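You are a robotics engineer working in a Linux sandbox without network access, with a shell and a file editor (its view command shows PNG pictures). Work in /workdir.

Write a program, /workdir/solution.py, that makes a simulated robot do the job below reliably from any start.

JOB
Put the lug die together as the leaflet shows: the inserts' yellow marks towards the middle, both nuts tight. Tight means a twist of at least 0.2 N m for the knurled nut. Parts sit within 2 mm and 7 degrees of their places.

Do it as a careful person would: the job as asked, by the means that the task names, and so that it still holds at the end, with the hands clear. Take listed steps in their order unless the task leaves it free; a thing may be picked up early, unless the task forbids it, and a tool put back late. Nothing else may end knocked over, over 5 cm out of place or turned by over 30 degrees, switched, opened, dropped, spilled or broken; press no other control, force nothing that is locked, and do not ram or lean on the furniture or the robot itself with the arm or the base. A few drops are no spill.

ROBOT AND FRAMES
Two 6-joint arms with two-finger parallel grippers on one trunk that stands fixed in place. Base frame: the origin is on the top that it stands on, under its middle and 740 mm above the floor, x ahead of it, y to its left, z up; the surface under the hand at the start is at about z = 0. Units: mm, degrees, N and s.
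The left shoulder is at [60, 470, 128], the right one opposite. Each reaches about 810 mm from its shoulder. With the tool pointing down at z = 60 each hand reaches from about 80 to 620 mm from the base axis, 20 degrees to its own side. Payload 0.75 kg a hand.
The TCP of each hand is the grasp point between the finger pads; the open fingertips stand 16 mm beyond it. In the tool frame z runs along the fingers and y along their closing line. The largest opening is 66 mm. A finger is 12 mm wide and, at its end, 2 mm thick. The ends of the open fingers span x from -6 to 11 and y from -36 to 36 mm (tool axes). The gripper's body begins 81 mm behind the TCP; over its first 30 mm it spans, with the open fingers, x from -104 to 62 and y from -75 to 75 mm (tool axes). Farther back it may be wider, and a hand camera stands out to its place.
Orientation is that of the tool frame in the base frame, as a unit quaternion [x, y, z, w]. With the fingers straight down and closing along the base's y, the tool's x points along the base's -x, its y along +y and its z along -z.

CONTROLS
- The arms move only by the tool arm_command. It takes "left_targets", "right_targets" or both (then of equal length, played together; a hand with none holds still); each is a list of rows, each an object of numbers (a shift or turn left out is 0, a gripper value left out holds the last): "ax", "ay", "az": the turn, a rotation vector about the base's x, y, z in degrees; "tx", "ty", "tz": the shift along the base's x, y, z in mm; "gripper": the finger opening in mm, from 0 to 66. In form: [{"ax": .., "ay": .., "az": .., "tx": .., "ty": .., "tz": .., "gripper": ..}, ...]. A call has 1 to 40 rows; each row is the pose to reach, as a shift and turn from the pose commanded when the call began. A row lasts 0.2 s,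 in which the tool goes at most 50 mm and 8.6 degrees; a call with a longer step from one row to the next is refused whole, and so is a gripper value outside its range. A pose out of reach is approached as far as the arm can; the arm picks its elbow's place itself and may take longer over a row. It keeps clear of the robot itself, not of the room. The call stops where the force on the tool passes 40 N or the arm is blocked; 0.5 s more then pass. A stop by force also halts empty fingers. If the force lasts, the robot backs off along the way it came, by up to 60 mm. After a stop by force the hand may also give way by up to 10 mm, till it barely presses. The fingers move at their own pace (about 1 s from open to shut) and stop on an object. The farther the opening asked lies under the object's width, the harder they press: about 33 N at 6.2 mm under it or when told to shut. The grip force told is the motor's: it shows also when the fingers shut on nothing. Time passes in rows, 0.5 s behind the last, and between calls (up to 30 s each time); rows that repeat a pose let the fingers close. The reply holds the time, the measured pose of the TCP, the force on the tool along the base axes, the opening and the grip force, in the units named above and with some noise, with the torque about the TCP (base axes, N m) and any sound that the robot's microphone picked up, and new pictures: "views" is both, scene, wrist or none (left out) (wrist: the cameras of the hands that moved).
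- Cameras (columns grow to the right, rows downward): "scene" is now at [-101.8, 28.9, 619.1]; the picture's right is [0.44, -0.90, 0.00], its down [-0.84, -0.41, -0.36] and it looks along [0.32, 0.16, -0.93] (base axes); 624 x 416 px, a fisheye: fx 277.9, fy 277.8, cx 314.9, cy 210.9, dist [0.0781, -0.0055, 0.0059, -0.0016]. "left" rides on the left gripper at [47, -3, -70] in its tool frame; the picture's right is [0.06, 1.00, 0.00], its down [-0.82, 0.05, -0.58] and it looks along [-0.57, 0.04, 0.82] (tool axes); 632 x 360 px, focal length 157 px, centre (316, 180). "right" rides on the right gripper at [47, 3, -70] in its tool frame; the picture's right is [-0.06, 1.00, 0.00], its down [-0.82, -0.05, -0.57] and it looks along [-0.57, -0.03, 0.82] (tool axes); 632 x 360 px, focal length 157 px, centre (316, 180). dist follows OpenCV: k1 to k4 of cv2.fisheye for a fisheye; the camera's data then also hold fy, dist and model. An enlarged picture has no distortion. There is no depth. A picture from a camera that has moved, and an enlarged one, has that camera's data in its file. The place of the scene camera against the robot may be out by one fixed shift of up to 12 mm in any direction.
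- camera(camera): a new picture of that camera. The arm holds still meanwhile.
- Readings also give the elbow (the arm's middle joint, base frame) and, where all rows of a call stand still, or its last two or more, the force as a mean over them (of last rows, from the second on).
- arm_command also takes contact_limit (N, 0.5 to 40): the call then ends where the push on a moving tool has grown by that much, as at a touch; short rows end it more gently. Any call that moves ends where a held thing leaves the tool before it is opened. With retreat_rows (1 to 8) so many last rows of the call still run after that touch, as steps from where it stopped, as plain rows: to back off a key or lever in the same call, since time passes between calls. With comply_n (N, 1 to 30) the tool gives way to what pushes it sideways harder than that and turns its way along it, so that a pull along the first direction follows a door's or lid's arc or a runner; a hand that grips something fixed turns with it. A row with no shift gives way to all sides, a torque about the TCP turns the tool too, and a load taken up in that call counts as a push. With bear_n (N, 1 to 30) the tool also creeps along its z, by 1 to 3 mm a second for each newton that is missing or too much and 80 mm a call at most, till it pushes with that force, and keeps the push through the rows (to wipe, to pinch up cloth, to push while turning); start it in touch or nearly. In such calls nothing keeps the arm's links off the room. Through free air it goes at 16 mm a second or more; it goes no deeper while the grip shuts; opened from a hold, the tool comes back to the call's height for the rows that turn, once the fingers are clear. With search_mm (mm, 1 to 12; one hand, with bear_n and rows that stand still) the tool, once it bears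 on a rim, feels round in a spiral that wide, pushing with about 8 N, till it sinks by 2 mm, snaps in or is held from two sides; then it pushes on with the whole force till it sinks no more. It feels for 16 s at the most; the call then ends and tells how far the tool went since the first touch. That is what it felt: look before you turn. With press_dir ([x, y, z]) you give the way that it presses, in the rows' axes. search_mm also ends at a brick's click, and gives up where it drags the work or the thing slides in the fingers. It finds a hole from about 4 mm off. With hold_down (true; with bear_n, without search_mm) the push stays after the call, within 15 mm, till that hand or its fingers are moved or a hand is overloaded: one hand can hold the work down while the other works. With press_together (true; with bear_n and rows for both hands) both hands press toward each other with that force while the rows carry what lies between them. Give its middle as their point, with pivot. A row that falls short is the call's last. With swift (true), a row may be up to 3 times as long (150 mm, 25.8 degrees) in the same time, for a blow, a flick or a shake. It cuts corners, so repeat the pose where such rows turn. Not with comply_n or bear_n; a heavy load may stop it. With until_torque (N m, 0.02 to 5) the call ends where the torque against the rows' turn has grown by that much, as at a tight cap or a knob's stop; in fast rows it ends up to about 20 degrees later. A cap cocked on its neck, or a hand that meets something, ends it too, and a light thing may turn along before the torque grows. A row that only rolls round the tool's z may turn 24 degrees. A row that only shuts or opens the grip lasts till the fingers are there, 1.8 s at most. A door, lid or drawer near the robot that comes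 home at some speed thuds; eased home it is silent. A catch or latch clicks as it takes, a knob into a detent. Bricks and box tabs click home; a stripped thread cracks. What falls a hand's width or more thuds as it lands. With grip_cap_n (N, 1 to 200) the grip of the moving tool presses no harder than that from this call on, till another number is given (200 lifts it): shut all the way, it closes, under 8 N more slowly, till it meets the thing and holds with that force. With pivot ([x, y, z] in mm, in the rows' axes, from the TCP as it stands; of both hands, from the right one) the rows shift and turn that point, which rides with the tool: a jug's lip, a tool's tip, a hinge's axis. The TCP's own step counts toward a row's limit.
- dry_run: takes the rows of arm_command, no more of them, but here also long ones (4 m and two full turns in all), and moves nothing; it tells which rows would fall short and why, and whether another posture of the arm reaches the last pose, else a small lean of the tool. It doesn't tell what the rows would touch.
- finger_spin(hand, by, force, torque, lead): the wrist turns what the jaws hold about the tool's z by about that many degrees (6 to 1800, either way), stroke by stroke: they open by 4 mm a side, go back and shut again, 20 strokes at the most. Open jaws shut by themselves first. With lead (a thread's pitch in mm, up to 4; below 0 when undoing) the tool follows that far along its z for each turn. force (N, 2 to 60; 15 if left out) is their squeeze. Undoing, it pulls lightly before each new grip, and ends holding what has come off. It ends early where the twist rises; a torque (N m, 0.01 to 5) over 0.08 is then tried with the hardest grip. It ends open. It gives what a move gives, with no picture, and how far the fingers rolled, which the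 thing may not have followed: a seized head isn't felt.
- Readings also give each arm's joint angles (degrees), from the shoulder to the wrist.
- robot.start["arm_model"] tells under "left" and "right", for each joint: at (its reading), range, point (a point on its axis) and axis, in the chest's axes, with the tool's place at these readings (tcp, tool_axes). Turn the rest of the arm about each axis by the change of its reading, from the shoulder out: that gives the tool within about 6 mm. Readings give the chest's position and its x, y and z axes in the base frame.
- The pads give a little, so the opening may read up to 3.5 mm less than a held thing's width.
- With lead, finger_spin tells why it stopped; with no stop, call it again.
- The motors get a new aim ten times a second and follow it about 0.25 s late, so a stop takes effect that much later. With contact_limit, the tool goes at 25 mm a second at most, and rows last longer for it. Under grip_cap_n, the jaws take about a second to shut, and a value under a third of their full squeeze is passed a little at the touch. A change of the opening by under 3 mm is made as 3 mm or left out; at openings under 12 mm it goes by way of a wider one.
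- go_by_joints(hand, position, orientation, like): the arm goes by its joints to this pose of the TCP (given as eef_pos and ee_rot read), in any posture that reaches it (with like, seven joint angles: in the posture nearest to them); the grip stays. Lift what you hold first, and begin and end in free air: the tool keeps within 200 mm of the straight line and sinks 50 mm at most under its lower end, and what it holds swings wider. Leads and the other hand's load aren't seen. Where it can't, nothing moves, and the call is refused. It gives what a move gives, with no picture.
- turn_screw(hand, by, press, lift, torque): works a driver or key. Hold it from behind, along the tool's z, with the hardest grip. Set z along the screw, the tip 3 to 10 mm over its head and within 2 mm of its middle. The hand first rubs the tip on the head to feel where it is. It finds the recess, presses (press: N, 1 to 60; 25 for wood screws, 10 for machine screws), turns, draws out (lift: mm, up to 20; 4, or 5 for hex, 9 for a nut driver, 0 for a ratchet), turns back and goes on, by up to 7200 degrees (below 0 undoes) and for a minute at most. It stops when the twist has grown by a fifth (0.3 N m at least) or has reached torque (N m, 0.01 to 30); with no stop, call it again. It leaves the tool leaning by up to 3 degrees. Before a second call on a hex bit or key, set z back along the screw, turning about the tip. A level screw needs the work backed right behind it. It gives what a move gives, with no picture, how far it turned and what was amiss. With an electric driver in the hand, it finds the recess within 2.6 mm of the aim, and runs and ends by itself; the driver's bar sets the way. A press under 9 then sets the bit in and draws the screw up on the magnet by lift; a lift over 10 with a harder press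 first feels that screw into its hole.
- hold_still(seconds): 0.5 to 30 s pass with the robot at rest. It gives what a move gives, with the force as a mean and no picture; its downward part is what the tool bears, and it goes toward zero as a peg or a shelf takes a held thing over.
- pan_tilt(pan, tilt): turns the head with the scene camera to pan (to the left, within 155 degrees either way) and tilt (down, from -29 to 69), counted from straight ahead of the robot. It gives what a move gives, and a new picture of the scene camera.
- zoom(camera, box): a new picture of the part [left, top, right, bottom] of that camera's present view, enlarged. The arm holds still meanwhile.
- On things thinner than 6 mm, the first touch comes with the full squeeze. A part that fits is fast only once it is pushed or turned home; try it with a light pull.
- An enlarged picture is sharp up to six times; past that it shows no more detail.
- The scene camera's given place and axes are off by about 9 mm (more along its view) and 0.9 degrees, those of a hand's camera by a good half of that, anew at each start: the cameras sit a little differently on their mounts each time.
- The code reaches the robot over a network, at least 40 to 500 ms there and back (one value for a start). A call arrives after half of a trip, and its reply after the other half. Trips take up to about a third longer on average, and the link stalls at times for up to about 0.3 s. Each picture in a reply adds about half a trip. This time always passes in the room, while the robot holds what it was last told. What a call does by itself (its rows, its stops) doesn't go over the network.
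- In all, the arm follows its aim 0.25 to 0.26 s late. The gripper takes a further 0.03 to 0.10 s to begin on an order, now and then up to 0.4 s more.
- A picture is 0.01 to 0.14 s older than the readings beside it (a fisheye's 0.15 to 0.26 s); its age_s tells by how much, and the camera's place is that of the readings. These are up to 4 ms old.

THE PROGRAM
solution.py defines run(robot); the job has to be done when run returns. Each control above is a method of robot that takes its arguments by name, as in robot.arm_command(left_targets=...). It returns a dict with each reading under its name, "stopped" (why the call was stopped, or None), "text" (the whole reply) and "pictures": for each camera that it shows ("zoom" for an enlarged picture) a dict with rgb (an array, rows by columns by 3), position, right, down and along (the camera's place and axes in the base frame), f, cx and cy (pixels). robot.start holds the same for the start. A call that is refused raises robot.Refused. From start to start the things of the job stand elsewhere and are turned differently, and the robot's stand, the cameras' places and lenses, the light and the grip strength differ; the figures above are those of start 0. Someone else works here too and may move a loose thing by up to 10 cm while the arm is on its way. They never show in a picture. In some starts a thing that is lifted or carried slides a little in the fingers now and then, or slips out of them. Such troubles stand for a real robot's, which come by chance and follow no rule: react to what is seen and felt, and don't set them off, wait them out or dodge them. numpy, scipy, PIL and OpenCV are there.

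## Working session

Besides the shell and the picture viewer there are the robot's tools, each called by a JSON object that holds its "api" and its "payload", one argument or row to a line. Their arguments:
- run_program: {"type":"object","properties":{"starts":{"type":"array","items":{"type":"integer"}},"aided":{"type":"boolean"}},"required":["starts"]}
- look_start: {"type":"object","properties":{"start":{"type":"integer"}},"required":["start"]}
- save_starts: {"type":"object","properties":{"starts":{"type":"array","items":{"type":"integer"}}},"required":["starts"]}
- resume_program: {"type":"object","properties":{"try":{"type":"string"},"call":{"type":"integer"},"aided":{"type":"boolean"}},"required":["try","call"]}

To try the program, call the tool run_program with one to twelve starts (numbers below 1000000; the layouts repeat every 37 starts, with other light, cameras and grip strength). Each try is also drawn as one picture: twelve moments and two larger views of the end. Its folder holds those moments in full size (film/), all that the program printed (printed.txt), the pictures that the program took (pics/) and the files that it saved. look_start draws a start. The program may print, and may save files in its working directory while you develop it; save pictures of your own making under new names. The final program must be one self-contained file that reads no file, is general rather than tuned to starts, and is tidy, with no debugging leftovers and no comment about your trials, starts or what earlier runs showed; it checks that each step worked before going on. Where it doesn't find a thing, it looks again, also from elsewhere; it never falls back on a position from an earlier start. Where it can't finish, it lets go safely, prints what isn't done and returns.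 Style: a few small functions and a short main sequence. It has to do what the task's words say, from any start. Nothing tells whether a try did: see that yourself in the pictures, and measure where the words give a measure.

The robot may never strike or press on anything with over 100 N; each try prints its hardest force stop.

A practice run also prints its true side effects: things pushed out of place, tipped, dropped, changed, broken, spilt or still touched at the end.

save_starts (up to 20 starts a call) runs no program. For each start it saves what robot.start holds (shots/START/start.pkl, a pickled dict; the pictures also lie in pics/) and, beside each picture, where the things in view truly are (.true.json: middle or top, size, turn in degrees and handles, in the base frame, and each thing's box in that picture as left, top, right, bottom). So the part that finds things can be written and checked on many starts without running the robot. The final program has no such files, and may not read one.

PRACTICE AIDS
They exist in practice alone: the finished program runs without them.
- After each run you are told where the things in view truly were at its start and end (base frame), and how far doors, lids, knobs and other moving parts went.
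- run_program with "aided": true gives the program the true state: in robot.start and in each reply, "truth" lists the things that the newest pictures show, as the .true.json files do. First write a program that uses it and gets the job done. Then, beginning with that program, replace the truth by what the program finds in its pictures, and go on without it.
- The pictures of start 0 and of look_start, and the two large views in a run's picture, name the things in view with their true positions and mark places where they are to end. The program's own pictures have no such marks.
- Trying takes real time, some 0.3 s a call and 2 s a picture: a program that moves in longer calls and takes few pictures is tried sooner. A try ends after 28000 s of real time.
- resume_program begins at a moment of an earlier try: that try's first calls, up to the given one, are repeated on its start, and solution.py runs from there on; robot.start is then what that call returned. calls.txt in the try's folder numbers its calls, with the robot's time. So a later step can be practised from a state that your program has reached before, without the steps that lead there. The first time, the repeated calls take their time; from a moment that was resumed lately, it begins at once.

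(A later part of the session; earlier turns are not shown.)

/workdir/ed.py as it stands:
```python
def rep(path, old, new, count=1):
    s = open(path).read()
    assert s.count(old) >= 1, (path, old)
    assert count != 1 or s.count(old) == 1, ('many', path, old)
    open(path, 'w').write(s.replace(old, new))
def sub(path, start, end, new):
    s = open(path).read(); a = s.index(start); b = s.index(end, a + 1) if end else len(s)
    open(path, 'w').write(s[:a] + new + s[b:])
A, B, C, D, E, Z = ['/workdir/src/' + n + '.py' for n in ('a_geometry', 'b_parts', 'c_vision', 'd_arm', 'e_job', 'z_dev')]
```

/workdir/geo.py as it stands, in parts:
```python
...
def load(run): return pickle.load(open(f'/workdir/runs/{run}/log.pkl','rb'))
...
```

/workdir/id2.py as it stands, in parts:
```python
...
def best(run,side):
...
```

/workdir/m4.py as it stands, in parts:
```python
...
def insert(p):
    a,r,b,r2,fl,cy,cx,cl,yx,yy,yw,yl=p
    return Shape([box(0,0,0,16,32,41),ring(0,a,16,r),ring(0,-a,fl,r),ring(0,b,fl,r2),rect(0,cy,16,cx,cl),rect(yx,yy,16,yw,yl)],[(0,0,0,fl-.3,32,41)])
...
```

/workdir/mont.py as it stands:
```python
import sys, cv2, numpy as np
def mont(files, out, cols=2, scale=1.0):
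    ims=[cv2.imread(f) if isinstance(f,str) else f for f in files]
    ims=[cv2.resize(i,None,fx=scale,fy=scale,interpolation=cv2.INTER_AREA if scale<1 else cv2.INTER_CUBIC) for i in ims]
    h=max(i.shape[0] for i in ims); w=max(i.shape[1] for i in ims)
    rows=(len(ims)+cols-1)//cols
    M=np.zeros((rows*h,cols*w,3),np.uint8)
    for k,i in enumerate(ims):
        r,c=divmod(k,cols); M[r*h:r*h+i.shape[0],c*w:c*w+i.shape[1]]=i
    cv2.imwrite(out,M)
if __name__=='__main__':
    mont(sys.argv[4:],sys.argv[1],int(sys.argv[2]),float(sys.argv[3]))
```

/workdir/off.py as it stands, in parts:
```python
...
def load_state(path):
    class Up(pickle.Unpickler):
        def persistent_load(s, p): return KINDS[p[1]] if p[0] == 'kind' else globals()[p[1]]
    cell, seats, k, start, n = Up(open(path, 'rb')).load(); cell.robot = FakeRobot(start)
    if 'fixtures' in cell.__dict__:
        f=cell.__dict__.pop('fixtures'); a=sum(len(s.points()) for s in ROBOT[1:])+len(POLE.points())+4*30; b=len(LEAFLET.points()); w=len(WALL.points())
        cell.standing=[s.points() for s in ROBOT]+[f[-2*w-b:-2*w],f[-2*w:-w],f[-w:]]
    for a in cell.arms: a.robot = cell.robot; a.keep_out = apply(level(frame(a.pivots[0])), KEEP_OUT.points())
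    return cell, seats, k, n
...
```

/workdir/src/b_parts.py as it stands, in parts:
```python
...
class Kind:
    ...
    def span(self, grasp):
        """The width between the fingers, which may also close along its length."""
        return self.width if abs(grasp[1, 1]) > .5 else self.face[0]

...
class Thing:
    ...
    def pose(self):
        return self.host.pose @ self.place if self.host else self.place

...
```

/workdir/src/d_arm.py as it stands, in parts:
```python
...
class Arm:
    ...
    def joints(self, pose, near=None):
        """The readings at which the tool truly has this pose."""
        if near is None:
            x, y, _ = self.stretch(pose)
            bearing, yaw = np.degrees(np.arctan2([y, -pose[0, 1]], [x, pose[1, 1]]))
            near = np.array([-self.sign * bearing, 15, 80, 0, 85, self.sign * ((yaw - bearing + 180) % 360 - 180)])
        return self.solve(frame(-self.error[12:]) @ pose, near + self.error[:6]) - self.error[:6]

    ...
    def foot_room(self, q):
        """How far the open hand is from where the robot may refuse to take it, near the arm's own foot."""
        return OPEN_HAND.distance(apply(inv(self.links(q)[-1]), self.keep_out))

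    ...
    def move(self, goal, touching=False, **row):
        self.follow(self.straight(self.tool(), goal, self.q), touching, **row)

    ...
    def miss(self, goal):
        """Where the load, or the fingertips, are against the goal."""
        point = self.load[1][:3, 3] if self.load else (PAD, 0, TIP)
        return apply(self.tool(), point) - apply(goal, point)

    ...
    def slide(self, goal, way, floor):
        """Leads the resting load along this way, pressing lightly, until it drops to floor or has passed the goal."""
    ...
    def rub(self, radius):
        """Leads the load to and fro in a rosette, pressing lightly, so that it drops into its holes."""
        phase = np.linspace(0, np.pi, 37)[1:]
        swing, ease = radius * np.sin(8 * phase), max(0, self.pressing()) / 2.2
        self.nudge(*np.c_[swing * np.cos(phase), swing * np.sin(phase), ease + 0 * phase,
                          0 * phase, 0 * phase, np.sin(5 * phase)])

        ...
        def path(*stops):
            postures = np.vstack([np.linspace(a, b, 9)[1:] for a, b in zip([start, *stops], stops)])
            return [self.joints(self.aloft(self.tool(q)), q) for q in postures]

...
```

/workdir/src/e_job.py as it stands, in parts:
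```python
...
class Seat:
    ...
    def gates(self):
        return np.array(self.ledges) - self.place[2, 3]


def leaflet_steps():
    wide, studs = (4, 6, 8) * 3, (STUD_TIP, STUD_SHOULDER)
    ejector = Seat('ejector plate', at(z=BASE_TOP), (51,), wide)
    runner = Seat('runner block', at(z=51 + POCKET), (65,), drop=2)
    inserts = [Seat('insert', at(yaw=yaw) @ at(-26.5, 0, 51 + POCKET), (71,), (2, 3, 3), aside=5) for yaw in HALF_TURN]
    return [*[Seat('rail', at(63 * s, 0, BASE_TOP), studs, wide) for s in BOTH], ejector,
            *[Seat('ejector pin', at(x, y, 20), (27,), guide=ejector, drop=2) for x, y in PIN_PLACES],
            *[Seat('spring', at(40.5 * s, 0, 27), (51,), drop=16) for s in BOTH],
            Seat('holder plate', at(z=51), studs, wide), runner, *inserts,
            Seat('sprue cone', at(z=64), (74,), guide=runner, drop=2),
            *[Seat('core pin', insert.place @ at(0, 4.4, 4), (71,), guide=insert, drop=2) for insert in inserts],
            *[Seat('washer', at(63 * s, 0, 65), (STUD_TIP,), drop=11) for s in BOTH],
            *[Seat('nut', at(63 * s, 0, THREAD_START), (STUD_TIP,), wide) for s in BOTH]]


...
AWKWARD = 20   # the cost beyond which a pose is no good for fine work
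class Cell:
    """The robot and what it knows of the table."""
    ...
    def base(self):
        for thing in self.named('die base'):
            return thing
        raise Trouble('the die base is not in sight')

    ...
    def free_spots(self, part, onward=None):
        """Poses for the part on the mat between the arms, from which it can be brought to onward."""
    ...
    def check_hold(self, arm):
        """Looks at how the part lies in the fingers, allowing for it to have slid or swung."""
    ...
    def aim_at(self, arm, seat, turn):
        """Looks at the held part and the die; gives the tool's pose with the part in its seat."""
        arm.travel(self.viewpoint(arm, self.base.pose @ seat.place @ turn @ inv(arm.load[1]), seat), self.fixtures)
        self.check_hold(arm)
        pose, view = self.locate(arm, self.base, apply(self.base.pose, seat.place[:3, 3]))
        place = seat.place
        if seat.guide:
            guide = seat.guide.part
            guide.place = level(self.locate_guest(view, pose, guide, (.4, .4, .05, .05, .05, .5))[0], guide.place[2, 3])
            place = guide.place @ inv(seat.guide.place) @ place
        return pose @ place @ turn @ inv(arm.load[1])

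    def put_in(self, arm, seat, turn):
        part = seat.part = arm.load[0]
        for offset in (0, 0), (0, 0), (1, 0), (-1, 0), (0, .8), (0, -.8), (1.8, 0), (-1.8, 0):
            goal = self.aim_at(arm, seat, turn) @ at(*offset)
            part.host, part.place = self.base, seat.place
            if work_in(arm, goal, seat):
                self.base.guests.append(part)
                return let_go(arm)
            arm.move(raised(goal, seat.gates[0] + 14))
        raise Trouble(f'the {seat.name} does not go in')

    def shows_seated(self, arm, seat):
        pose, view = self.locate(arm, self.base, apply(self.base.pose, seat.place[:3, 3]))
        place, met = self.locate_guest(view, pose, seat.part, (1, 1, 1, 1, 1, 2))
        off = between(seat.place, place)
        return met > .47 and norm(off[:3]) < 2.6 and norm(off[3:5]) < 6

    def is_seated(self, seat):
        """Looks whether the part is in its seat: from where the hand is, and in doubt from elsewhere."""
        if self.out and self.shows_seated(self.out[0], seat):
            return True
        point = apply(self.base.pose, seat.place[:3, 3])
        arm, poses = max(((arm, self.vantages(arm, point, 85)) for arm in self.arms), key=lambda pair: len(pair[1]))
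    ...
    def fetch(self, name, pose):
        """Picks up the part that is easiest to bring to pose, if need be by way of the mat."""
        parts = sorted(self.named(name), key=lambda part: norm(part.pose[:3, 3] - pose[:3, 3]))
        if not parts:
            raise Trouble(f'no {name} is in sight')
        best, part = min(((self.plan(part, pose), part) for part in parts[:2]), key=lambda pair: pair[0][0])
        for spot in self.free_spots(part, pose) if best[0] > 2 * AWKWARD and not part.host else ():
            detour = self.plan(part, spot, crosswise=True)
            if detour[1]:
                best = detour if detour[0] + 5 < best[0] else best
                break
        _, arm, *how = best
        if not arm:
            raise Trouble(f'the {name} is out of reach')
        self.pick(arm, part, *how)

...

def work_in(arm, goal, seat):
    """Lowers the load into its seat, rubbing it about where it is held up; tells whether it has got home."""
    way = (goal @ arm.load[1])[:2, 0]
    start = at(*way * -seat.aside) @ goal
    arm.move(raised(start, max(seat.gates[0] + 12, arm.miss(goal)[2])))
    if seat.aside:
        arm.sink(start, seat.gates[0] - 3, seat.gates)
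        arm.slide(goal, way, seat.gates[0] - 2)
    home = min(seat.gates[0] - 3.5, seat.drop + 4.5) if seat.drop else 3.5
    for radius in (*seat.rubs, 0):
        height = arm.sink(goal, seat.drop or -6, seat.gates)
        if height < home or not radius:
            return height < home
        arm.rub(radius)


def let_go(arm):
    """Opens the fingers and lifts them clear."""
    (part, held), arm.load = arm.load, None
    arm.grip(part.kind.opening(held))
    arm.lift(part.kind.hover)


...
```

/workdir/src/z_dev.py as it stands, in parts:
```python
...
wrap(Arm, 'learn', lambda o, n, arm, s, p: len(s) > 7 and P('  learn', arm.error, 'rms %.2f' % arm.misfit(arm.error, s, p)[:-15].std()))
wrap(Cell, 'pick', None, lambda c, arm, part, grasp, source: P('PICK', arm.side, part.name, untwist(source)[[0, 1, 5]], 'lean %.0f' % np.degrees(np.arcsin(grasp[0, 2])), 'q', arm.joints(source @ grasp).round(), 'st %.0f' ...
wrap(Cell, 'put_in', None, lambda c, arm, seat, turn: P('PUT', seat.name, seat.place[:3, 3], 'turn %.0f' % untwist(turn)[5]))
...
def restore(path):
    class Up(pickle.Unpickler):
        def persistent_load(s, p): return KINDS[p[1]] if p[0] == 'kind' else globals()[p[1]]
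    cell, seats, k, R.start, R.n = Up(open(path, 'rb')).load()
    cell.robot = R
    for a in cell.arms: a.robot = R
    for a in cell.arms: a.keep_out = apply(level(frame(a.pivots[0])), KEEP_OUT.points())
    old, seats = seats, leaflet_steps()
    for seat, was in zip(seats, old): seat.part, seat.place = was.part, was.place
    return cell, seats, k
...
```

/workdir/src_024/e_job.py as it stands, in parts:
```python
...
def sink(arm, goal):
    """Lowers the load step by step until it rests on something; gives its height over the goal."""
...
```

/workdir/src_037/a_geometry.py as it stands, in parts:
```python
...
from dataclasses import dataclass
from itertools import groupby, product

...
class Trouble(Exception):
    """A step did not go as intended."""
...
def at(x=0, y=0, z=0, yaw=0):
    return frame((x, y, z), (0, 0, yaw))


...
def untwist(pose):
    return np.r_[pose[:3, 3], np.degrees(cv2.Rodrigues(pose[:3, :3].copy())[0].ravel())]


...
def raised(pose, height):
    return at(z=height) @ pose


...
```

```bash
cd /workdir; python3 - <<'EOF'
from ed import *
rep(A, "from itertools import groupby, product", "from itertools import groupby, islice, product")
rep(E, '''        for spot in self.free_spots(part, pose) if best[0] > 2 * AWKWARD and not part.host else ():
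''', '''        hard = best[0] >= (np.inf if part.host else 2 * AWKWARD)
        for spot in islice(self.free_spots(part, pose), 60 * hard):
''')
rep(E, '''        """Looks at the held part and the die; gives the tool's pose with the part in its seat."""''', '''        """Looks at the held part and the die; gives the pose that the part has in its seat."""''')
rep(E, "        return pose @ place @ turn @ inv(arm.load[1])\n", "        return pose @ place @ turn\n")
sub(E, "    def put_in(self", "    def shows_seated", '''    def put_in(self, arm, seat, turn):
        """Tries with a fresh aim each time; a part that jams on its studs is set level there instead."""
        part, height = arm.load[0], np.inf
        seat.part = part
        for offset in (0, 0), (0, 0), (1, 0), (-1, 0), (0, .8), (0, -.8), (1.8, 0), (-1.8, 0):
            if height > seat.gates[0] - 8:
                target = self.aim_at(arm, seat, turn) @ at(*offset)
                approach(arm, target, seat)
            else:
                self.check_hold(arm)
                arm.move(raised(target @ inv(arm.load[1]), height + 4))
            part.host, part.place = self.base, seat.place
            goal = target @ inv(arm.load[1])
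            height = work_in(arm, goal, seat)
            if height < seat.home:
                self.base.guests.append(part)
                return let_go(arm)
            if height > seat.gates[0] - 8:
                arm.move(raised(goal, seat.gates[0] + 14))
        raise Trouble(f'the {seat.name} does not go in')

''')
sub(E, "def work_in(arm", "def let_go", '''def approach(arm, target, seat):
    """Brings the load over its seat, if need be from the side, so that it pushes a loose neighbour away."""
    goal, way = target @ inv(arm.load[1]), target[:2, 0]
    start = at(*way * -seat.aside) @ goal
    arm.move(raised(start, max(seat.gates[0] + 12, arm.miss(goal)[2])))
    if seat.aside:
        arm.sink(start, seat.gates[0] - 3, seat.gates)
        arm.slide(goal, way, seat.gates[0] - 2)


def work_in(arm, goal, seat):
    """Lowers the load into its seat, rubbing it about where it is held up; gives the height that is left."""
    for radius in (*seat.rubs, 0):
        height = arm.sink(goal, seat.drop or -6, seat.gates)
        if height < seat.home or not radius:
            return height
        arm.rub(radius)


''')
rep(E, '''        return np.array(self.ledges) - self.place[2, 3]
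''', '''        return np.array(self.ledges) - self.place[2, 3]

    @property
    def home(self):
        """The height over its place under which the part counts as in."""
        return min(self.gates[0] - 3.5, self.drop + 4.5) if self.drop else 3.5
''')
rep(E, "wide, studs = (4, 6, 8) * 3,", "wide, studs = (4, 6, 8),")
EOF
cat mk.sh; grep -n "def put_in" -A22 src/e_job.py
```

```text
#!/bin/bash
# usage: mk.sh LAST [RESUME_STATE]
cd /workdir; cat src/[a-e]_*.py src/z_dev.py > solution.py
echo "LAST = ${1:-99}" >> solution.py; echo "RESUME = '${2:+/workdir/runs/$2}'" >> solution.py
python3 -c "import ast;ast.parse(open('solution.py').read())" && wc -l solution.py
305:    def put_in(self, arm, seat, turn):
306-        """Tries with a fresh aim each time; a part that jams on its studs is set level there instead."""
307-        part, height = arm.load[0], np.inf
308-        seat.part = part
309-        for offset in (0, 0), (0, 0), (1, 0), (-1, 0), (0, .8), (0, -.8), (1.8, 0), (-1.8, 0):
310-            if height > seat.gates[0] - 8:
311-                target = self.aim_at(arm, seat, turn) @ at(*offset)
312-                approach(arm, target, seat)
313-            else:
314-                self.check_hold(arm)
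315-                arm.move(raised(target @ inv(arm.load[1]), height + 4))
316-            part.host, part.place = self.base, seat.place
317-            goal = target @ inv(arm.load[1])
318-            height = work_in(arm, goal, seat)
319-            if height < seat.home:
320-                self.base.guests.append(part)
321-                return let_go(arm)
322-            if height > seat.gates[0] - 8:
323-                arm.move(raised(goal, seat.gates[0] + 14))
324-        raise Trouble(f'the {seat.name} does not go in')
325-
326-    def shows_seated(self, arm, seat):
327-        pose, view = self.locate(arm, self.base, apply(self.base.pose, seat.place[:3, 3]))
```

```bash
cd /workdir; python3 - <<'EOF'
from ed import *
sub(E, "            if height > seat.gates[0] - 8:\n                target", "        raise Trouble(f'the {seat.name} does not go in')", '''            if jammed:
                self.check_hold(arm)
                goal = target @ inv(arm.load[1])
                arm.move(raised(goal, arm.miss(goal)[2] + 4))
            else:
                target = self.aim_at(arm, seat, turn) @ at(*offset)
                goal = target @ inv(arm.load[1])
                approach(arm, goal, seat)
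            part.host, part.place = self.base, seat.place
            height = work_in(arm, goal, seat)
            if height < seat.home:
                self.base.guests.append(part)
                return let_go(arm)
            jammed = height < seat.gates[0] - 8
            if not jammed:
                arm.move(raised(goal, seat.gates[0] + 14))
''')
rep(E, "part, height = arm.load[0], np.inf\n", "part, jammed = arm.load[0], False\n")
rep(E, "def approach(arm, target, seat):", "def approach(arm, goal, seat):")
rep(E, "    goal, way = target @ inv(arm.load[1]), target[:2, 0]\n", "    way = (goal @ arm.load[1])[:2, 0]\n")
rep('off.py', "    for a in cell.arms: a.robot = cell.robot;", "    cell.__dict__.setdefault('setbacks', [])\n    for a in cell.arms: a.robot = cell.robot;")
rep(Z, "    cell.robot = R\n", "    cell.robot = R; cell.__dict__.setdefault('setbacks', [])\n")
EOF
cat > /tmp/t6.py <<'EOF'
import sys; sys.path.insert(0,'/workdir')
from off import *
def pick(self,arm,part,grasp,source): print('  PICK',arm.side,part.name,untwist(source)[[0,1,5]],'lean %.0f'%np.degrees(np.arcsin(grasp[0,2])),'span',part.kind.span(grasp),'foot %.1f'%arm.foot_room(arm.joints(source@grasp))); self.setbacks.append(source@grasp)
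Cell.pick=pick
for f in ('037_start91/state01','037_start53/state12','037_start53/state16','037_start74/state02'):
    cell,seats,k,n=load_state(f'runs/{f}.pkl'); print(f)
    for i in range(4):
        t=time.time(); cell.fetch(seats[k].name,cell.base.pose@seats[k].place); print('   %.1f s'%(time.time()-t))
EOF
python3 /tmp/t6.py; ./mk.sh 99
```

```text
037_start91/state01
  PICK left rail [183.65 371.49 -91.44] lean -30 span 56 foot -1.8
   0.3 s
  PICK left rail [183.65 371.49  88.56] lean 30 span 56 foot -2.0
   0.3 s
  PICK left rail [183.65 371.49 -91.44] lean -30 span 56 foot -1.8
   0.3 s
  PICK left rail [183.65 371.49  88.56] lean 30 span 56 foot -2.0
   0.3 s
037_start53/state12
  PICK left insert [ 169.39  352.02 -164.41] lean -0 span 32 foot 6.4
   0.2 s
  PICK left insert [ 169.39  352.02 -164.41] lean -0 span 32 foot 6.4
   0.2 s
  PICK left insert [ 169.39  352.02 -164.41] lean -0 span 32 foot 6.4
   0.2 s
  PICK left insert [ 169.39  352.02 -164.41] lean -0 span 32 foot 6.4
   0.2 s
037_start53/state16
  PICK right washer [ 338.88 -267.12  -25.28] lean 15 span 17.5 foot 99.0
   1.5 s
  PICK right washer [ 338.88 -267.12   94.72] lean 15 span 17.5 foot 99.0
   1.6 s
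  PICK right washer [ 355.75 -314.19   94.72] lean 15 span 17.5 foot 99.0
   1.6 s
  PICK right washer [ 355.75 -314.19  -40.28] lean 15 span 17.5 foot 99.0
   1.6 s
037_start74/state02
  PICK left ejector plate [269.76 153.69 -24.87] lean 0 span 50 foot 99.0
   0.3 s
  PICK left ejector plate [269.76 153.69 155.13] lean 0 span 50 foot 99.0
   0.3 s
  PICK left ejector plate [269.76 153.69 -24.87] lean 15 span 50 foot 99.0
   0.3 s
  PICK left ejector plate [269.76 153.69 155.13] lean 0 span 50 foot 99.0
   0.3 s
1563 solution.py
```

```bash
cd /workdir; rm -rf src_038; cp -r src src_038
```

```text
(no output)
```

{"api": "run_program", "payload": {
  "starts": [53,91,93,87,20,21,22,23,24,114,117,120],
  "aided": true
}}

```text
start 53: the program ran to its end; ended at 2003 s after 1328 calls; force stops 1, the hardest at 40 N; side effects: none; picture: runs/039_start53/film.png
truly, at the start (base frame, mm): die base middle [256.0, 0.0, 43.0], turned -90.0 degrees; spacer rail middle [377.0, 180.0, 17.0], turned -141.0 degrees; spacer rail middle [336.0, 288.0, 17.0], turned -166.0 degrees; ejector plate middle [350.0, 62.0, 5.0], turned 94.0 degrees; return spring middle [377.0, -177.0, 12.0], turned 104.0 degrees; return spring middle [248.0, 143.0, 12.0], turned -143.0 degrees; holder plate middle [426.0, -19.0, 7.0], turned 91.0 degrees; runner block middle [218.0, 279.0, 8.0], turned -114.0 degrees; cavity insert middle [176.0, 12.0, 8.0], turned -19.0 degrees; cavity insert middle [159.0, 347.0, 8.0], turned -163.0 degrees; sprue cone middle [365.0, -118.0, 15.0], turned -57.0 degrees; washer middle [354.0, -271.0, 15.0], turned -68.0 degrees; washer middle [373.0, -317.0, 15.0], turned -68.0 degrees; knurled nut middle [210.0, -362.0, 11.0],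 turned 106.0 degrees; knurled nut middle [312.0, -407.0, 11.0], turned 101.0 degrees; die leaflet middle [575.0, -38.0, 133.0], turned -91.0 degrees
truly, at the end (base frame, mm): die base middle [256.0, 0.0, 43.0], turned -90.0 degrees; spacer rail middle [256.0, -64.0, 35.0], turned 90.0 degrees; spacer rail middle [256.0, 62.0, 35.0], turned 90.0 degrees; ejector plate middle [257.0, 0.0, 23.0], turned 90.0 degrees; ejector pin middle [244.0, 26.0, 47.0], turned -116.0 degrees; ejector pin middle [270.0, 26.0, 47.0], turned 119.0 degrees; ejector pin middle [243.0, -27.0, 47.0], turned -59.0 degrees; ejector pin middle [269.0, -27.0, 47.0], turned -150.0 degrees; return spring middle [257.0, -41.0, 40.0], turned 159.0 degrees; return spring middle [257.0, 40.0, 40.0], turned 6.0 degrees; holder plate middle [257.0, 0.0, 59.0], turned 90.0 degrees; runner block middle [257.0, -1.0, 67.0], turned -90.0 degrees; cavity insert middle [256.0, -27.0, 67.0], turned 90.0 degrees; cavity insert middle [256.0, 25.0, 67.0], turned -90.0 degrees; core pin middle [261.0, 25.0, 75.0], turned -59.0 degrees; core pin middle [252.0, -27.0, 75.0], turned -120.0 degrees

start 91: the program ran to its end; ended at 2149 s after 1161 calls; force stops 0; side effects: none; picture: runs/039_start91/film.png
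truly, at the start (base frame, mm): die base middle [222.0, 39.0, 43.0], turned -90.0 degrees; spacer rail middle [330.0, 99.0, 17.0], turned 95.0 degrees; spacer rail middle [177.0, 375.0, 17.0], turned -90.0 degrees; ejector plate middle [260.0, 226.0, 5.0], turned 58.0 degrees; ejector pin middle [107.0, -220.0, 32.0], turned -93.0 degrees; ejector pin middle [106.0, -253.0, 32.0], turned -93.0 degrees; ejector pin middle [104.0, -286.0, 32.0], turned -93.0 degrees; ejector pin middle [103.0, -319.0, 32.0], turned -93.0 degrees; return spring middle [137.0, 45.0, 12.0], turned 168.0 degrees; return spring middle [346.0, 147.0, 12.0], turned -11.0 degrees; holder plate middle [335.0, -37.0, 7.0], turned -90.0 degrees; runner block middle [127.0, 142.0, 8.0], turned -168.0 degrees; cavity insert middle [39.0, 281.0, 8.0], turned 24.0 degrees; cavity insert middle [448.0, 309.0, 8.0], turned 91.0 degrees; sprue cone middle [68.0, -113.0, 15.0], turned -87.0 degrees; washer middle [279.0, -246.0, 15.0], turned -88.0 degrees
truly, at the end (base frame, mm): die base middle [222.0, 39.0, 43.0], turned -90.0 degrees; spacer rail middle [222.0, 101.0, 35.0], turned 89.0 degrees; spacer rail middle [222.0, -25.0, 35.0], turned 90.0 degrees; ejector plate middle [222.0, 39.0, 23.0], turned 90.0 degrees; ejector pin middle [210.0, 65.0, 47.0], turned -117.0 degrees; ejector pin middle [235.0, 65.0, 47.0], turned 105.0 degrees; ejector pin middle [209.0, 12.0, 47.0], turned -46.0 degrees; ejector pin middle [235.0, 12.0, 47.0], turned -105.0 degrees; return spring middle [223.0, 79.0, 40.0], turned 112.0 degrees; holder plate middle [222.0, 38.0, 59.0], turned -90.0 degrees; runner block middle [222.0, 39.0, 67.0], turned 90.0 degrees; cavity insert middle [222.0, 66.0, 67.0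], turned -90.0 degrees; cavity insert middle [222.0, 12.0, 67.0], turned 90.0 degrees; core pin middle [217.0, 11.0, 75.0], turned -75.0 degrees; core pin middle [227.0, 66.0, 75.0], turned -14.0 degrees; sprue cone middle [222.0, 39.0, 80.0], turned -149.0 degrees

start 93: the program ran to its end; ended at 2335 s after 1484 calls; force stops 0; side effects: none; picture: runs/039_start93/film.png
truly, at the start (base frame, mm): die base middle [8.0, -160.0, 43.0], turned -92.0 degrees; spacer rail middle [260.0, -10.0, 17.0], turned -170.0 degrees; spacer rail middle [312.0, 182.0, 17.0], turned 136.0 degrees; ejector plate middle [317.0, 279.0, 5.0], turned 0.0 degrees; ejector pin middle [221.0, -209.0, 32.0], turned -85.0 degrees; ejector pin middle [224.0, -242.0, 32.0], turned -85.0 degrees; return spring middle [270.0, -93.0, 12.0], turned -150.0 degrees; holder plate middle [353.0, 11.0, 7.0], turned -115.0 degrees; runner block middle [210.0, 356.0, 8.0], turned 115.0 degrees; cavity insert middle [166.0, 219.0, 8.0], turned 76.0 degrees; cavity insert middle [170.0, 97.0, 8.0], turned 122.0 degrees; sprue cone middle [257.0, -142.0, 15.0], turned 123.0 degrees; washer middle [314.0, -200.0, 15.0], turned -88.0 degrees; washer middle [315.0, -250.0, 15.0], turned -88.0 degrees; knurled nut middle [172.0, -19.0, 11.0], turned 5.0 degrees; knurled nut middle [60.0, -306.0, 11.0], turned -48.0 degrees
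truly, at the end (base frame, mm): die base middle [7.0, -159.0, 43.0], turned -92.0 degrees; spacer rail middle [9.0, -96.0, 35.0], turned -91.0 degrees; spacer rail middle [6.0, -222.0, 35.0], turned -92.0 degrees; ejector plate middle [7.0, -159.0, 23.0], turned -91.0 degrees; ejector pin middle [-5.0, -133.0, 47.0], turned -106.0 degrees; ejector pin middle [21.0, -133.0, 47.0], turned -180.0 degrees; ejector pin middle [-6.0, -186.0, 47.0], turned -32.0 degrees; ejector pin middle [20.0, -186.0, 47.0], turned -91.0 degrees; holder plate middle [7.0, -159.0, 59.0], turned -91.0 degrees; runner block middle [7.0, -160.0, 67.0], turned -92.0 degrees; cavity insert middle [8.0, -132.0, 67.0], turned -91.0 degrees; cavity insert middle [7.0, -186.0, 67.0], turned 88.0 degrees; core pin middle [2.0, -186.0, 75.0], turned -62.0 degrees; core pin middle [12.0, -132.0, 75.0], turned -77.0 degrees; sprue cone middle [7.0, -160.0, 80.0], turned 152.0 degrees; knurled nut middle [9.0, -97.0, 79.0], turned -13.0 degrees

start 87: the program ran to its end; ended at 2286 s after 1337 calls; force stops 0; side effects: none; picture: runs/039_start87/film.png
truly, at the start (base frame, mm): die base middle [232.0, -27.0, 43.0], turned -79.0 degrees; spacer rail middle [260.0, 186.0, 17.0], turned 112.0 degrees; spacer rail middle [213.0, 414.0, 17.0], turned 177.0 degrees; ejector plate middle [365.0, 236.0, 5.0], turned -7.0 degrees; ejector pin middle [170.0, -292.0, 32.0], turned -76.0 degrees; return spring middle [192.0, 104.0, 12.0], turned -139.0 degrees; return spring middle [128.0, -150.0, 12.0], turned -83.0 degrees; holder plate middle [387.0, 39.0, 7.0], turned 2.0 degrees; runner block middle [67.0, 119.0, 8.0], turned 169.0 degrees; cavity insert middle [169.0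, 324.0, 8.0], turned 94.0 degrees; cavity insert middle [444.0, 355.0, 8.0], turned 133.0 degrees; sprue cone middle [323.0, -176.0, 15.0], turned 58.0 degrees; washer middle [346.0, -247.0, 15.0], turned -116.0 degrees; washer middle [324.0, -292.0, 15.0], turned -116.0 degrees; knurled nut middle [445.0, -183.0, 11.0], turned -129.0 degrees; knurled nut middle [291.0, -365.0, 11.0], turned -44.0 degrees
truly, at the end (base frame, mm): die base middle [231.0, -26.0, 43.0], turned -79.0 degrees; spacer rail middle [219.0, 35.0, 35.0], turned 100.0 degrees; spacer rail middle [243.0, -89.0, 35.0], turned -79.0 degrees; ejector plate middle [231.0, -27.0, 23.0], turned -80.0 degrees; ejector pin middle [214.0, -2.0, 47.0], turned -96.0 degrees; ejector pin middle [239.0, 2.0, 47.0], turned -169.0 degrees; ejector pin middle [223.0, -54.0, 47.0], turned -22.0 degrees; ejector pin middle [248.0, -50.0, 47.0], turned -95.0 degrees; return spring middle [224.0, 13.0, 40.0], turned -101.0 degrees; holder plate middle [231.0, -26.0, 59.0], turned -80.0 degrees; runner block middle [230.0, -26.0, 67.0], turned 100.0 degrees; cavity insert middle [226.0, 0.0, 67.0], turned -79.0 degrees; cavity insert middle [236.0, -51.0, 67.0], turned 100.0 degrees; core pin middle [230.0, 1.0, 75.0], turned -94.0 degrees; core pin middle [232.0, -52.0, 75.0], turned -80.0 degrees; sprue cone middle [230.0, -26.0, 80.0], turned 84.0 degrees

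start 20: the program ran to its end; ended at 1749 s after 1228 calls; force stops 0; side effects: none; picture: runs/039_start20/film.png
truly, at the start (base frame, mm): die base middle [111.0, 240.0, 43.0], turned -97.0 degrees; spacer rail middle [271.0, -147.0, 17.0], turned -20.0 degrees; spacer rail middle [475.0, 275.0, 17.0], turned -167.0 degrees; ejector plate middle [324.0, 381.0, 5.0], turned 50.0 degrees; return spring middle [364.0, -47.0, 12.0], turned 132.0 degrees; return spring middle [352.0, -114.0, 12.0], turned 76.0 degrees; holder plate middle [316.0, 230.0, 7.0], turned -1.0 degrees; runner block middle [262.0, 21.0, 8.0], turned 9.0 degrees; cavity insert middle [203.0, 29.0, 8.0], turned -139.0 degrees; cavity insert middle [409.0, 72.0, 8.0], turned 54.0 degrees; sprue cone middle [287.0, -83.0, 15.0], turned -149.0 degrees; washer middle [250.0, -247.0, 15.0], turned -117.0 degrees; washer middle [227.0, -292.0, 15.0], turned -117.0 degrees; knurled nut middle [336.0, -350.0, 11.0], turned 61.0 degrees; knurled nut middle [279.0, -34.0, 11.0], turned 90.0 degrees; die leaflet middle [585.0, 0.0, 133.0], turned -90.0 degrees
truly, at the end (base frame, mm): die base middle [111.0, 240.0, 43.0], turned -97.0 degrees; spacer rail middle [104.0, 177.0, 35.0], turned -97.0 degrees; spacer rail middle [118.0, 302.0, 35.0], turned -97.0 degrees; ejector plate middle [111.0, 240.0, 23.0], turned -96.0 degrees; return spring middle [116.0, 281.0, 40.0], turned 13.0 degrees; return spring middle [105.0, 200.0, 40.0], turned -119.0 degrees; holder plate middle [110.0, 240.0, 59.0], turned -97.0 degrees; runner block middle [110.0, 238.0, 67.0], turned 83.0 degrees; cavity insert middle [107.0, 213.0, 67.0], turned 83.0 degrees; cavity insert middle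 [114.0, 264.0, 67.0], turned -97.0 degrees; sprue cone middle [110.0, 239.0, 80.0], turned 113.0 degrees; washer middle [85.0, 4.0, 1.0], turned -167.0 degrees; washer middle [85.0, 3.0, 3.0], turned -166.0 degrees; knurled nut middle [336.0, -350.0, 11.0], turned 61.0 degrees; knurled nut middle [279.0, -34.0, 11.0], turned 90.0 degrees; washer rest middle [236.0, -273.0, 8.0], turned -117.0 degrees
n bring
    self.fetch(seat.name, pose)
    ~~~~~~~~~~^^^^^^^^^^^^^^^^^
  File "solution.py", line 1236, in fetch
    raise Trouble(f'no {name} is in sight')
<run_path>.Trouble: no washer is in sight

start 21: the program ran to its end; ended at 304 s after 285 calls; force stops 0; side effects: none; picture: runs/039_start21/film.png
truly, at the start (base frame, mm): die base middle [215.0, 17.0, 43.0], turned -96.0 degrees; spacer rail middle [208.0, 166.0, 17.0], turned -176.0 degrees; spacer rail middle [231.0, 412.0, 17.0], turned 140.0 degrees; ejector plate middle [329.0, 252.0, 5.0], turned -49.0 degrees; return spring middle [356.0, -33.0, 12.0], turned 107.0 degrees; return spring middle [160.0, 144.0, 12.0], turned 129.0 degrees; holder plate middle [431.0, -55.0, 7.0], turned 96.0 degrees; runner block middle [113.0, 255.0, 8.0], turned -132.0 degrees; cavity insert middle [374.0, 396.0, 8.0], turned 44.0 degrees; cavity insert middle [481.0, 264.0, 8.0], turned -111.0 degrees; sprue cone middle [316.0, -193.0, 15.0], turned -154.0 degrees; washer middle [245.0, -245.0, 15.0], turned -68.0 degrees; washer middle [264.0, -291.0, 15.0], turned -68.0 degrees; knurled nut middle [347.0, -77.0, 11.0], turned -161.0 degrees; knurled nut middle [179.0, -112.0, 11.0], turned -98.0 degrees; washer rest middle [254.0, -268.0, 8.0], turned -68.0 degrees
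truly, at the end (base frame, mm): die base middle [215.0, 17.0, 43.0], turned -96.0 degrees; spacer rail middle [208.0, 166.0, 17.0], turned -176.0 degrees; spacer rail middle [231.0, 412.0, 17.0], turned 140.0 degrees; ejector plate middle [329.0, 252.0, 5.0], turned -49.0 degrees; return spring middle [356.0, -33.0, 12.0], turned 107.0 degrees; holder plate middle [431.0, -55.0, 7.0], turned 96.0 degrees; runner block middle [113.0, 255.0, 8.0], turned -132.0 degrees; cavity insert middle [374.0, 396.0, 8.0], turned 44.0 degrees; cavity insert middle [481.0, 264.0, 8.0], turned -111.0 degrees; sprue cone middle [316.0, -193.0, 15.0], turned -154.0 degrees; washer middle [245.0, -245.0, 15.0], turned -68.0 degrees; washer middle [264.0, -291.0, 15.0], turned -68.0 degrees; knurled nut middle [347.0, -77.0, 11.0], turned -161.0 degrees; knurled nut middle [179.0, -112.0, 11.0], turned -98.0 degrees; washer rest middle [254.0, -268.0, 8.0], turned -68.0 degrees; cam middle [344.0, -697.0, 15.0], turned 0.0 degrees
t not in self.base.guests:
                        ^^^^^^^^^
  File "solution.py", line 943, in base
    raise Trouble('the die base is not in sight')
<run_path>.Trouble: the die base is not in sight

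start 22: the program ran to its end; ended at 1853 s after 1213 calls; force stops 0; side effects: none; picture: runs/039_start22/film.png
truly, at the start (base frame, mm): die base middle [221.0, -17.0, 43.0], turned -102.0 degrees; spacer rail middle [259.0, 210.0, 17.0], turned -125.0 degrees; spacer rail middle [460.0, 262.0, 17.0], turned -124.0 degrees; ejector plate middle [361.0, 356.0, 5.0], turned -99.0 degrees; ejector pin middle [225.0, -210.0, 32.0], turned -108.0 degrees; ejector pin middle [215.0, -241.0, 32.0], turned -108.0 degrees; ejector pin middle [204.0, -273.0, 32.0], turned -108.0 degrees; ejector pin middle [194.0, -304.0, 32.0], turned -108.0 degrees; return spring middle [426.0, -382.0, 12.0], turned 91.0 degrees; return spring middle [304.0, 149.0, 12.0], turned -175.0 degrees; holder plate middle [358.0, 32.0, 7.0], turned -105.0 degrees; runner block middle [235.0, 272.0, 8.0], turned 112.0 degrees; cavity insert middle [413.0, 159.0, 8.0], turned -173.0 degrees; cavity insert middle [141.0, 247.0, 8.0], turned 47.0 degrees; sprue cone middle [274.0, -401.0, 15.0], turned -112.0 degrees; washer middle [384.0, -232.0, 15.0], turned -100.0 degrees
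truly, at the end (base frame, mm): die base middle [221.0, -19.0, 43.0], turned -103.0 degrees; spacer rail middle [235.0, 43.0, 35.0], turned -103.0 degrees; spacer rail middle [207.0, -80.0, 35.0], turned -102.0 degrees; ejector plate middle [221.0, -19.0, 23.0], turned -103.0 degrees; ejector pin middle [202.0, -42.0, 47.0], turned -45.0 degrees; ejector pin middle [214.0, 10.0, 47.0], turned -132.0 degrees; ejector pin middle [239.0, 4.0, 47.0], turned 152.0 degrees; ejector pin middle [228.0, -48.0, 47.0], turned -148.0 degrees; return spring middle [230.0, 21.0, 40.0], turned -34.0 degrees; holder plate middle [221.0, -19.0, 59.0], turned -103.0 degrees; runner block middle [220.0, -20.0, 67.0], turned 77.0 degrees; cavity insert middle [215.0, -46.0, 67.0], turned 77.0 degrees; cavity insert middle [227.0, 7.0, 67.0], turned -102.0 degrees; core pin middle [211.0, -45.0, 75.0], turned -103.0 degrees; core pin middle [231.0, 6.0, 75.0], turned -103.0 degrees; sprue cone middle [220.0, -20.0, 80.0], turned -53.0 degrees

start 23: the program ran to its end; ended at 2091 s after 1219 calls; force stops 0; side effects: none; picture: runs/039_start23/film.png
truly, at the start (base frame, mm): die base middle [237.0, -2.0, 43.0], turned -75.0 degrees; spacer rail middle [160.0, 180.0, 17.0], turned 86.0 degrees; spacer rail middle [21.0, 178.0, 17.0], turned -20.0 degrees; ejector plate middle [357.0, 358.0, 5.0], turned 22.0 degrees; return spring middle [334.0, -184.0, 12.0], turned -53.0 degrees; return spring middle [293.0, -176.0, 12.0], turned -169.0 degrees; holder plate middle [398.0, -70.0, 7.0], turned 122.0 degrees; runner block middle [432.0, 185.0, 8.0], turned 0.0 degrees; cavity insert middle [327.0, 266.0, 8.0], turned 133.0 degrees; cavity insert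 middle [427.0, 94.0, 8.0], turned 104.0 degrees; washer middle [355.0, -255.0, 15.0], turned -97.0 degrees; washer middle [349.0, -305.0, 15.0], turned -97.0 degrees; knurled nut middle [127.0, -107.0, 11.0], turned -76.0 degrees; knurled nut middle [432.0, -283.0, 11.0], turned 43.0 degrees; washer rest middle [352.0, -280.0, 8.0], turned -97.0 degrees; die leaflet middle [585.0, 0.0, 133.0], turned -90.0 degrees
truly, at the end (base frame, mm): die base middle [237.0, -2.0, 43.0], turned -75.0 degrees; spacer rail middle [220.0, 59.0, 35.0], turned 105.0 degrees; spacer rail middle [253.0, -63.0, 35.0], turned -75.0 degrees; ejector plate middle [237.0, -2.0, 23.0], turned -75.0 degrees; ejector pin middle [218.0, 20.0, 47.0], turned -26.0 degrees; ejector pin middle [243.0, 27.0, 47.0], turned 16.0 degrees; ejector pin middle [256.0, -24.0, 47.0], turned -60.0 degrees; return spring middle [226.0, 37.0, 40.0], turned 15.0 degrees; return spring middle [247.0, -41.0, 40.0], turned -102.0 degrees; holder plate middle [237.0, -2.0, 59.0], turned 105.0 degrees; runner block middle [237.0, -3.0, 67.0], turned -75.0 degrees; cavity insert middle [230.0, 23.0, 67.0], turned -75.0 degrees; cavity insert middle [244.0, -28.0, 67.0], turned 105.0 degrees; core pin middle [240.0, -29.0, 75.0], turned -59.0 degrees; core pin middle [234.0, 24.0, 75.0], turned -45.0 degrees; sprue cone middle [237.0, -3.0, 80.0], turned 134.0 degrees

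start 24: the program ran to its end; ended at 1052 s after 636 calls; force stops 0; side effects: none; picture: runs/039_start24/film.png
truly, at the start (base frame, mm): die base middle [267.0, -12.0, 43.0], turned -90.0 degrees; spacer rail middle [360.0, 188.0, 17.0], turned 4.0 degrees; spacer rail middle [378.0, 59.0, 17.0], turned -107.0 degrees; ejector plate middle [129.0, 175.0, 5.0], turned -2.0 degrees; ejector pin middle [269.0, -169.0, 32.0], turned -94.0 degrees; ejector pin middle [267.0, -202.0, 32.0], turned -94.0 degrees; ejector pin middle [264.0, -235.0, 32.0], turned -94.0 degrees; ejector pin middle [262.0, -268.0, 32.0], turned -94.0 degrees; return spring middle [407.0, -187.0, 12.0], turned 75.0 degrees; holder plate middle [378.0, -86.0, 7.0], turned 82.0 degrees; runner block middle [324.0, 365.0, 8.0], turned 52.0 degrees; cavity insert middle [271.0, 269.0, 8.0], turned -129.0 degrees; cavity insert middle [162.0, 47.0, 8.0], turned 63.0 degrees; core pin middle [229.0, -166.0, 17.0], turned -94.0 degrees; core pin middle [227.0, -199.0, 17.0], turned -94.0 degrees; washer middle [350.0, -281.0, 15.0], turned -63.0 degrees
truly, at the end (base frame, mm): die base middle [267.0, -12.0, 43.0], turned -90.0 degrees; spacer rail middle [267.0, 51.0, 35.0], turned -90.0 degrees; spacer rail middle [267.0, -75.0, 35.0], turned -90.0 degrees; ejector plate middle [267.0, -12.0, 23.0], turned -90.0 degrees; ejector pin middle [254.0, 14.0, 47.0], turned -120.0 degrees; ejector pin middle [280.0, 15.0, 47.0], turned 148.0 degrees; ejector pin middle [255.0, -39.0, 47.0], turned -15.0 degrees; ejector pin middle [280.0, -39.0, 47.0], turned -105.0 degrees; return spring middle [267.0, -52.0, 40.0], turned 109.0 degrees; holder plate middle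 [267.0, -12.0, 59.0], turned 90.0 degrees; runner block middle [363.0, 330.0, 8.0], turned 54.0 degrees; cavity insert middle [271.0, 269.0, 8.0], turned -129.0 degrees; cavity insert middle [162.0, 47.0, 8.0], turned 63.0 degrees; core pin middle [228.0, -169.0, 17.0], turned -96.0 degrees; core pin middle [225.0, -202.0, 17.0], turned -96.0 degrees; washer middle [350.0, -281.0, 15.0], turned -63.0 degrees
.fetch(seat.name, pose)
    ~~~~~~~~~~^^^^^^^^^^^^^^^^^
  File "solution.py", line 1246, in fetch
    raise Trouble(f'the {name} is out of reach')
<run_path>.Trouble: the runner block is out of reach

start 114: the program ran to its end; ended at 2099 s after 1254 calls; force stops 0; side effects: none; picture: runs/039_start114/film.png
truly, at the start (base frame, mm): die base middle [135.0, 37.0, 43.0], turned -87.0 degrees; spacer rail middle [296.0, 142.0, 17.0], turned -127.0 degrees; spacer rail middle [110.0, -140.0, 17.0], turned -29.0 degrees; ejector plate middle [25.0, 280.0, 5.0], turned -108.0 degrees; ejector pin middle [165.0, -213.0, 32.0], turned -96.0 degrees; ejector pin middle [161.0, -245.0, 32.0], turned -96.0 degrees; ejector pin middle [158.0, -278.0, 32.0], turned -96.0 degrees; ejector pin middle [154.0, -311.0, 32.0], turned -96.0 degrees; return spring middle [326.0, -95.0, 12.0], turned 0.0 degrees; return spring middle [35.0, -250.0, 12.0], turned 177.0 degrees; holder plate middle [254.0, 12.0, 7.0], turned -99.0 degrees; runner block middle [212.0, 178.0, 8.0], turned -27.0 degrees; cavity insert middle [333.0, 250.0, 8.0], turned 63.0 degrees; cavity insert middle [121.0, 191.0, 8.0], turned -149.0 degrees; sprue cone middle [232.0, -96.0, 15.0], turned 171.0 degrees; washer middle [234.0, -187.0, 15.0], turned -92.0 degrees
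truly, at the end (base frame, mm): die base middle [136.0, 37.0, 43.0], turned -88.0 degrees; spacer rail middle [134.0, 99.0, 35.0], turned -87.0 degrees; spacer rail middle [139.0, -26.0, 35.0], turned -90.0 degrees; ejector plate middle [136.0, 37.0, 23.0], turned -88.0 degrees; ejector pin middle [148.0, 63.0, 47.0], turned -26.0 degrees; ejector pin middle [122.0, 62.0, 47.0], turned -118.0 degrees; ejector pin middle [125.0, 9.0, 47.0], turned -27.0 degrees; ejector pin middle [151.0, 11.0, 47.0], turned -116.0 degrees; return spring middle [135.0, 77.0, 40.0], turned -21.0 degrees; holder plate middle [136.0, 37.0, 59.0], turned -88.0 degrees; runner block middle [136.0, 36.0, 67.0], turned -88.0 degrees; cavity insert middle [137.0, 10.0, 67.0], turned 92.0 degrees; cavity insert middle [135.0, 62.0, 67.0], turned -88.0 degrees; core pin middle [140.0, 62.0, 75.0], turned -43.0 degrees; core pin middle [133.0, 10.0, 75.0], turned -87.0 degrees; sprue cone middle [137.0, 36.0, 80.0], turned -143.0 degrees

start 117: the program ran to its end; ended at 1218 s after 945 calls; force stops 0; side effects: none; picture: runs/039_start117/film.png
truly, at the start (base frame, mm): die base middle [231.0, -34.0, 43.0], turned -108.0 degrees; spacer rail middle [239.0, 386.0, 17.0], turned 132.0 degrees; spacer rail middle [196.0, 198.0, 17.0], turned 152.0 degrees; ejector plate middle [341.0, 171.0, 5.0], turned -79.0 degrees; ejector pin middle [275.0, -216.0, 32.0], turned -107.0 degrees; ejector pin middle [265.0, -248.0, 32.0], turned -107.0 degrees; ejector pin middle [255.0, -280.0, 32.0], turned -107.0 degrees; ejector pin middle [246.0, -311.0, 32.0], turned -107.0 degrees; return spring middle [314.0, -397.0, 12.0], turned 122.0 degrees; holder plate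 middle [432.0, -12.0, 7.0], turned -84.0 degrees; runner block middle [242.0, 273.0, 8.0], turned 123.0 degrees; cavity insert middle [434.0, 149.0, 8.0], turned 44.0 degrees; cavity insert middle [405.0, 327.0, 8.0], turned 61.0 degrees; core pin middle [236.0, -205.0, 17.0], turned -107.0 degrees; core pin middle [227.0, -236.0, 17.0], turned -107.0 degrees; sprue cone middle [460.0, -118.0, 15.0], turned -156.0 degrees
truly, at the end (base frame, mm): die base middle [231.0, -32.0, 43.0], turned -108.0 degrees; spacer rail middle [211.0, -92.0, 35.0], turned -108.0 degrees; spacer rail middle [250.0, 28.0, 35.0], turned 72.0 degrees; ejector plate middle [231.0, -32.0, 23.0], turned 72.0 degrees; holder plate middle [231.0, -32.0, 59.0], turned -108.0 degrees; runner block middle [231.0, -33.0, 67.0], turned -108.0 degrees; cavity insert middle [239.0, -8.0, 67.0], turned -108.0 degrees; cavity insert middle [223.0, -58.0, 67.0], turned 72.0 degrees; core pin middle [236.0, -209.0, 17.0], turned -110.0 degrees; core pin middle [225.0, -240.0, 17.0], turned -109.0 degrees; sprue cone middle [460.0, -118.0, 15.0], turned -156.0 degrees; washer middle [335.0, -218.0, 15.0], turned -89.0 degrees; washer middle [336.0, -268.0, 15.0], turned -89.0 degrees; knurled nut middle [350.0, -61.0, 11.0], turned -107.0 degrees; knurled nut middle [330.0, -353.0, 11.0], turned -8.0 degrees; pin stand middle [238.0, -263.0, 7.0], turned -109.0 degrees
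lf.fetch(seat.name, pose)
    ~~~~~~~~~~^^^^^^^^^^^^^^^^^
  File "solution.py", line 1246, in fetch
    raise Trouble(f'the {name} is out of reach')
<run_path>.Trouble: the sprue cone is out of reach

start 120: the program ran to its end; ended at 2316 s after 1192 calls; force stops 0; side effects: none; picture: runs/039_start120/film.png
truly, at the start (base frame, mm): die base middle [214.0, 0.0, 43.0], turned -83.0 degrees; spacer rail middle [175.0, 185.0, 17.0], turned 154.0 degrees; spacer rail middle [97.0, 163.0, 17.0], turned 51.0 degrees; ejector plate middle [333.0, 155.0, 5.0], turned 81.0 degrees; ejector pin middle [272.0, -261.0, 32.0], turned -121.0 degrees; ejector pin middle [255.0, -290.0, 32.0], turned -121.0 degrees; ejector pin middle [238.0, -318.0, 32.0], turned -121.0 degrees; ejector pin middle [221.0, -347.0, 32.0], turned -121.0 degrees; return spring middle [185.0, -182.0, 12.0], turned 171.0 degrees; return spring middle [466.0, -296.0, 12.0], turned 162.0 degrees; holder plate middle [349.0, -23.0, 7.0], turned -109.0 degrees; runner block middle [364.0, 328.0, 8.0], turned 73.0 degrees; cavity insert middle [255.0, 161.0, 8.0], turned -14.0 degrees; cavity insert middle [538.0, 314.0, 8.0], turned 168.0 degrees; core pin middle [238.0, -241.0, 17.0], turned -121.0 degrees; core pin middle [221.0, -269.0, 17.0], turned -121.0 degrees
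truly, at the end (base frame, mm): die base middle [214.0, 0.0, 43.0], turned -83.0 degrees; spacer rail middle [221.0, -63.0, 35.0], turned 97.0 degrees; spacer rail middle [206.0, 62.0, 35.0], turned 97.0 degrees; ejector plate middle [214.0, -1.0, 23.0], turned 97.0 degrees; ejector pin middle [197.0, 24.0, 47.0], turned -98.0 degrees; ejector pin middle [223.0, 27.0, 47.0], turned 171.0 degrees; ejector pin middle [204.0, -28.0, 47.0], turned -20.0 degrees; ejector pin middle [230.0, -25.0, 47.0], turned -114.0 degrees; return spring middle [209.0, 40.0, 40.0], turned -153.0 degrees; holder plate middle [213.0, 0.0, 59.0], turned -83.0 degrees; runner block middle [214.0, -1.0, 67.0], turned 97.0 degrees; cavity insert middle [211.0, 26.0, 67.0], turned -83.0 degrees; cavity insert middle [217.0, -26.0, 67.0], turned 97.0 degrees; core pin middle [215.0, 26.0, 75.0], turned -38.0 degrees; core pin middle [213.0, -26.0, 75.0], turned -98.0 degrees; sprue cone middle [214.0, -1.0, 80.0], turned -62.0 degrees
```

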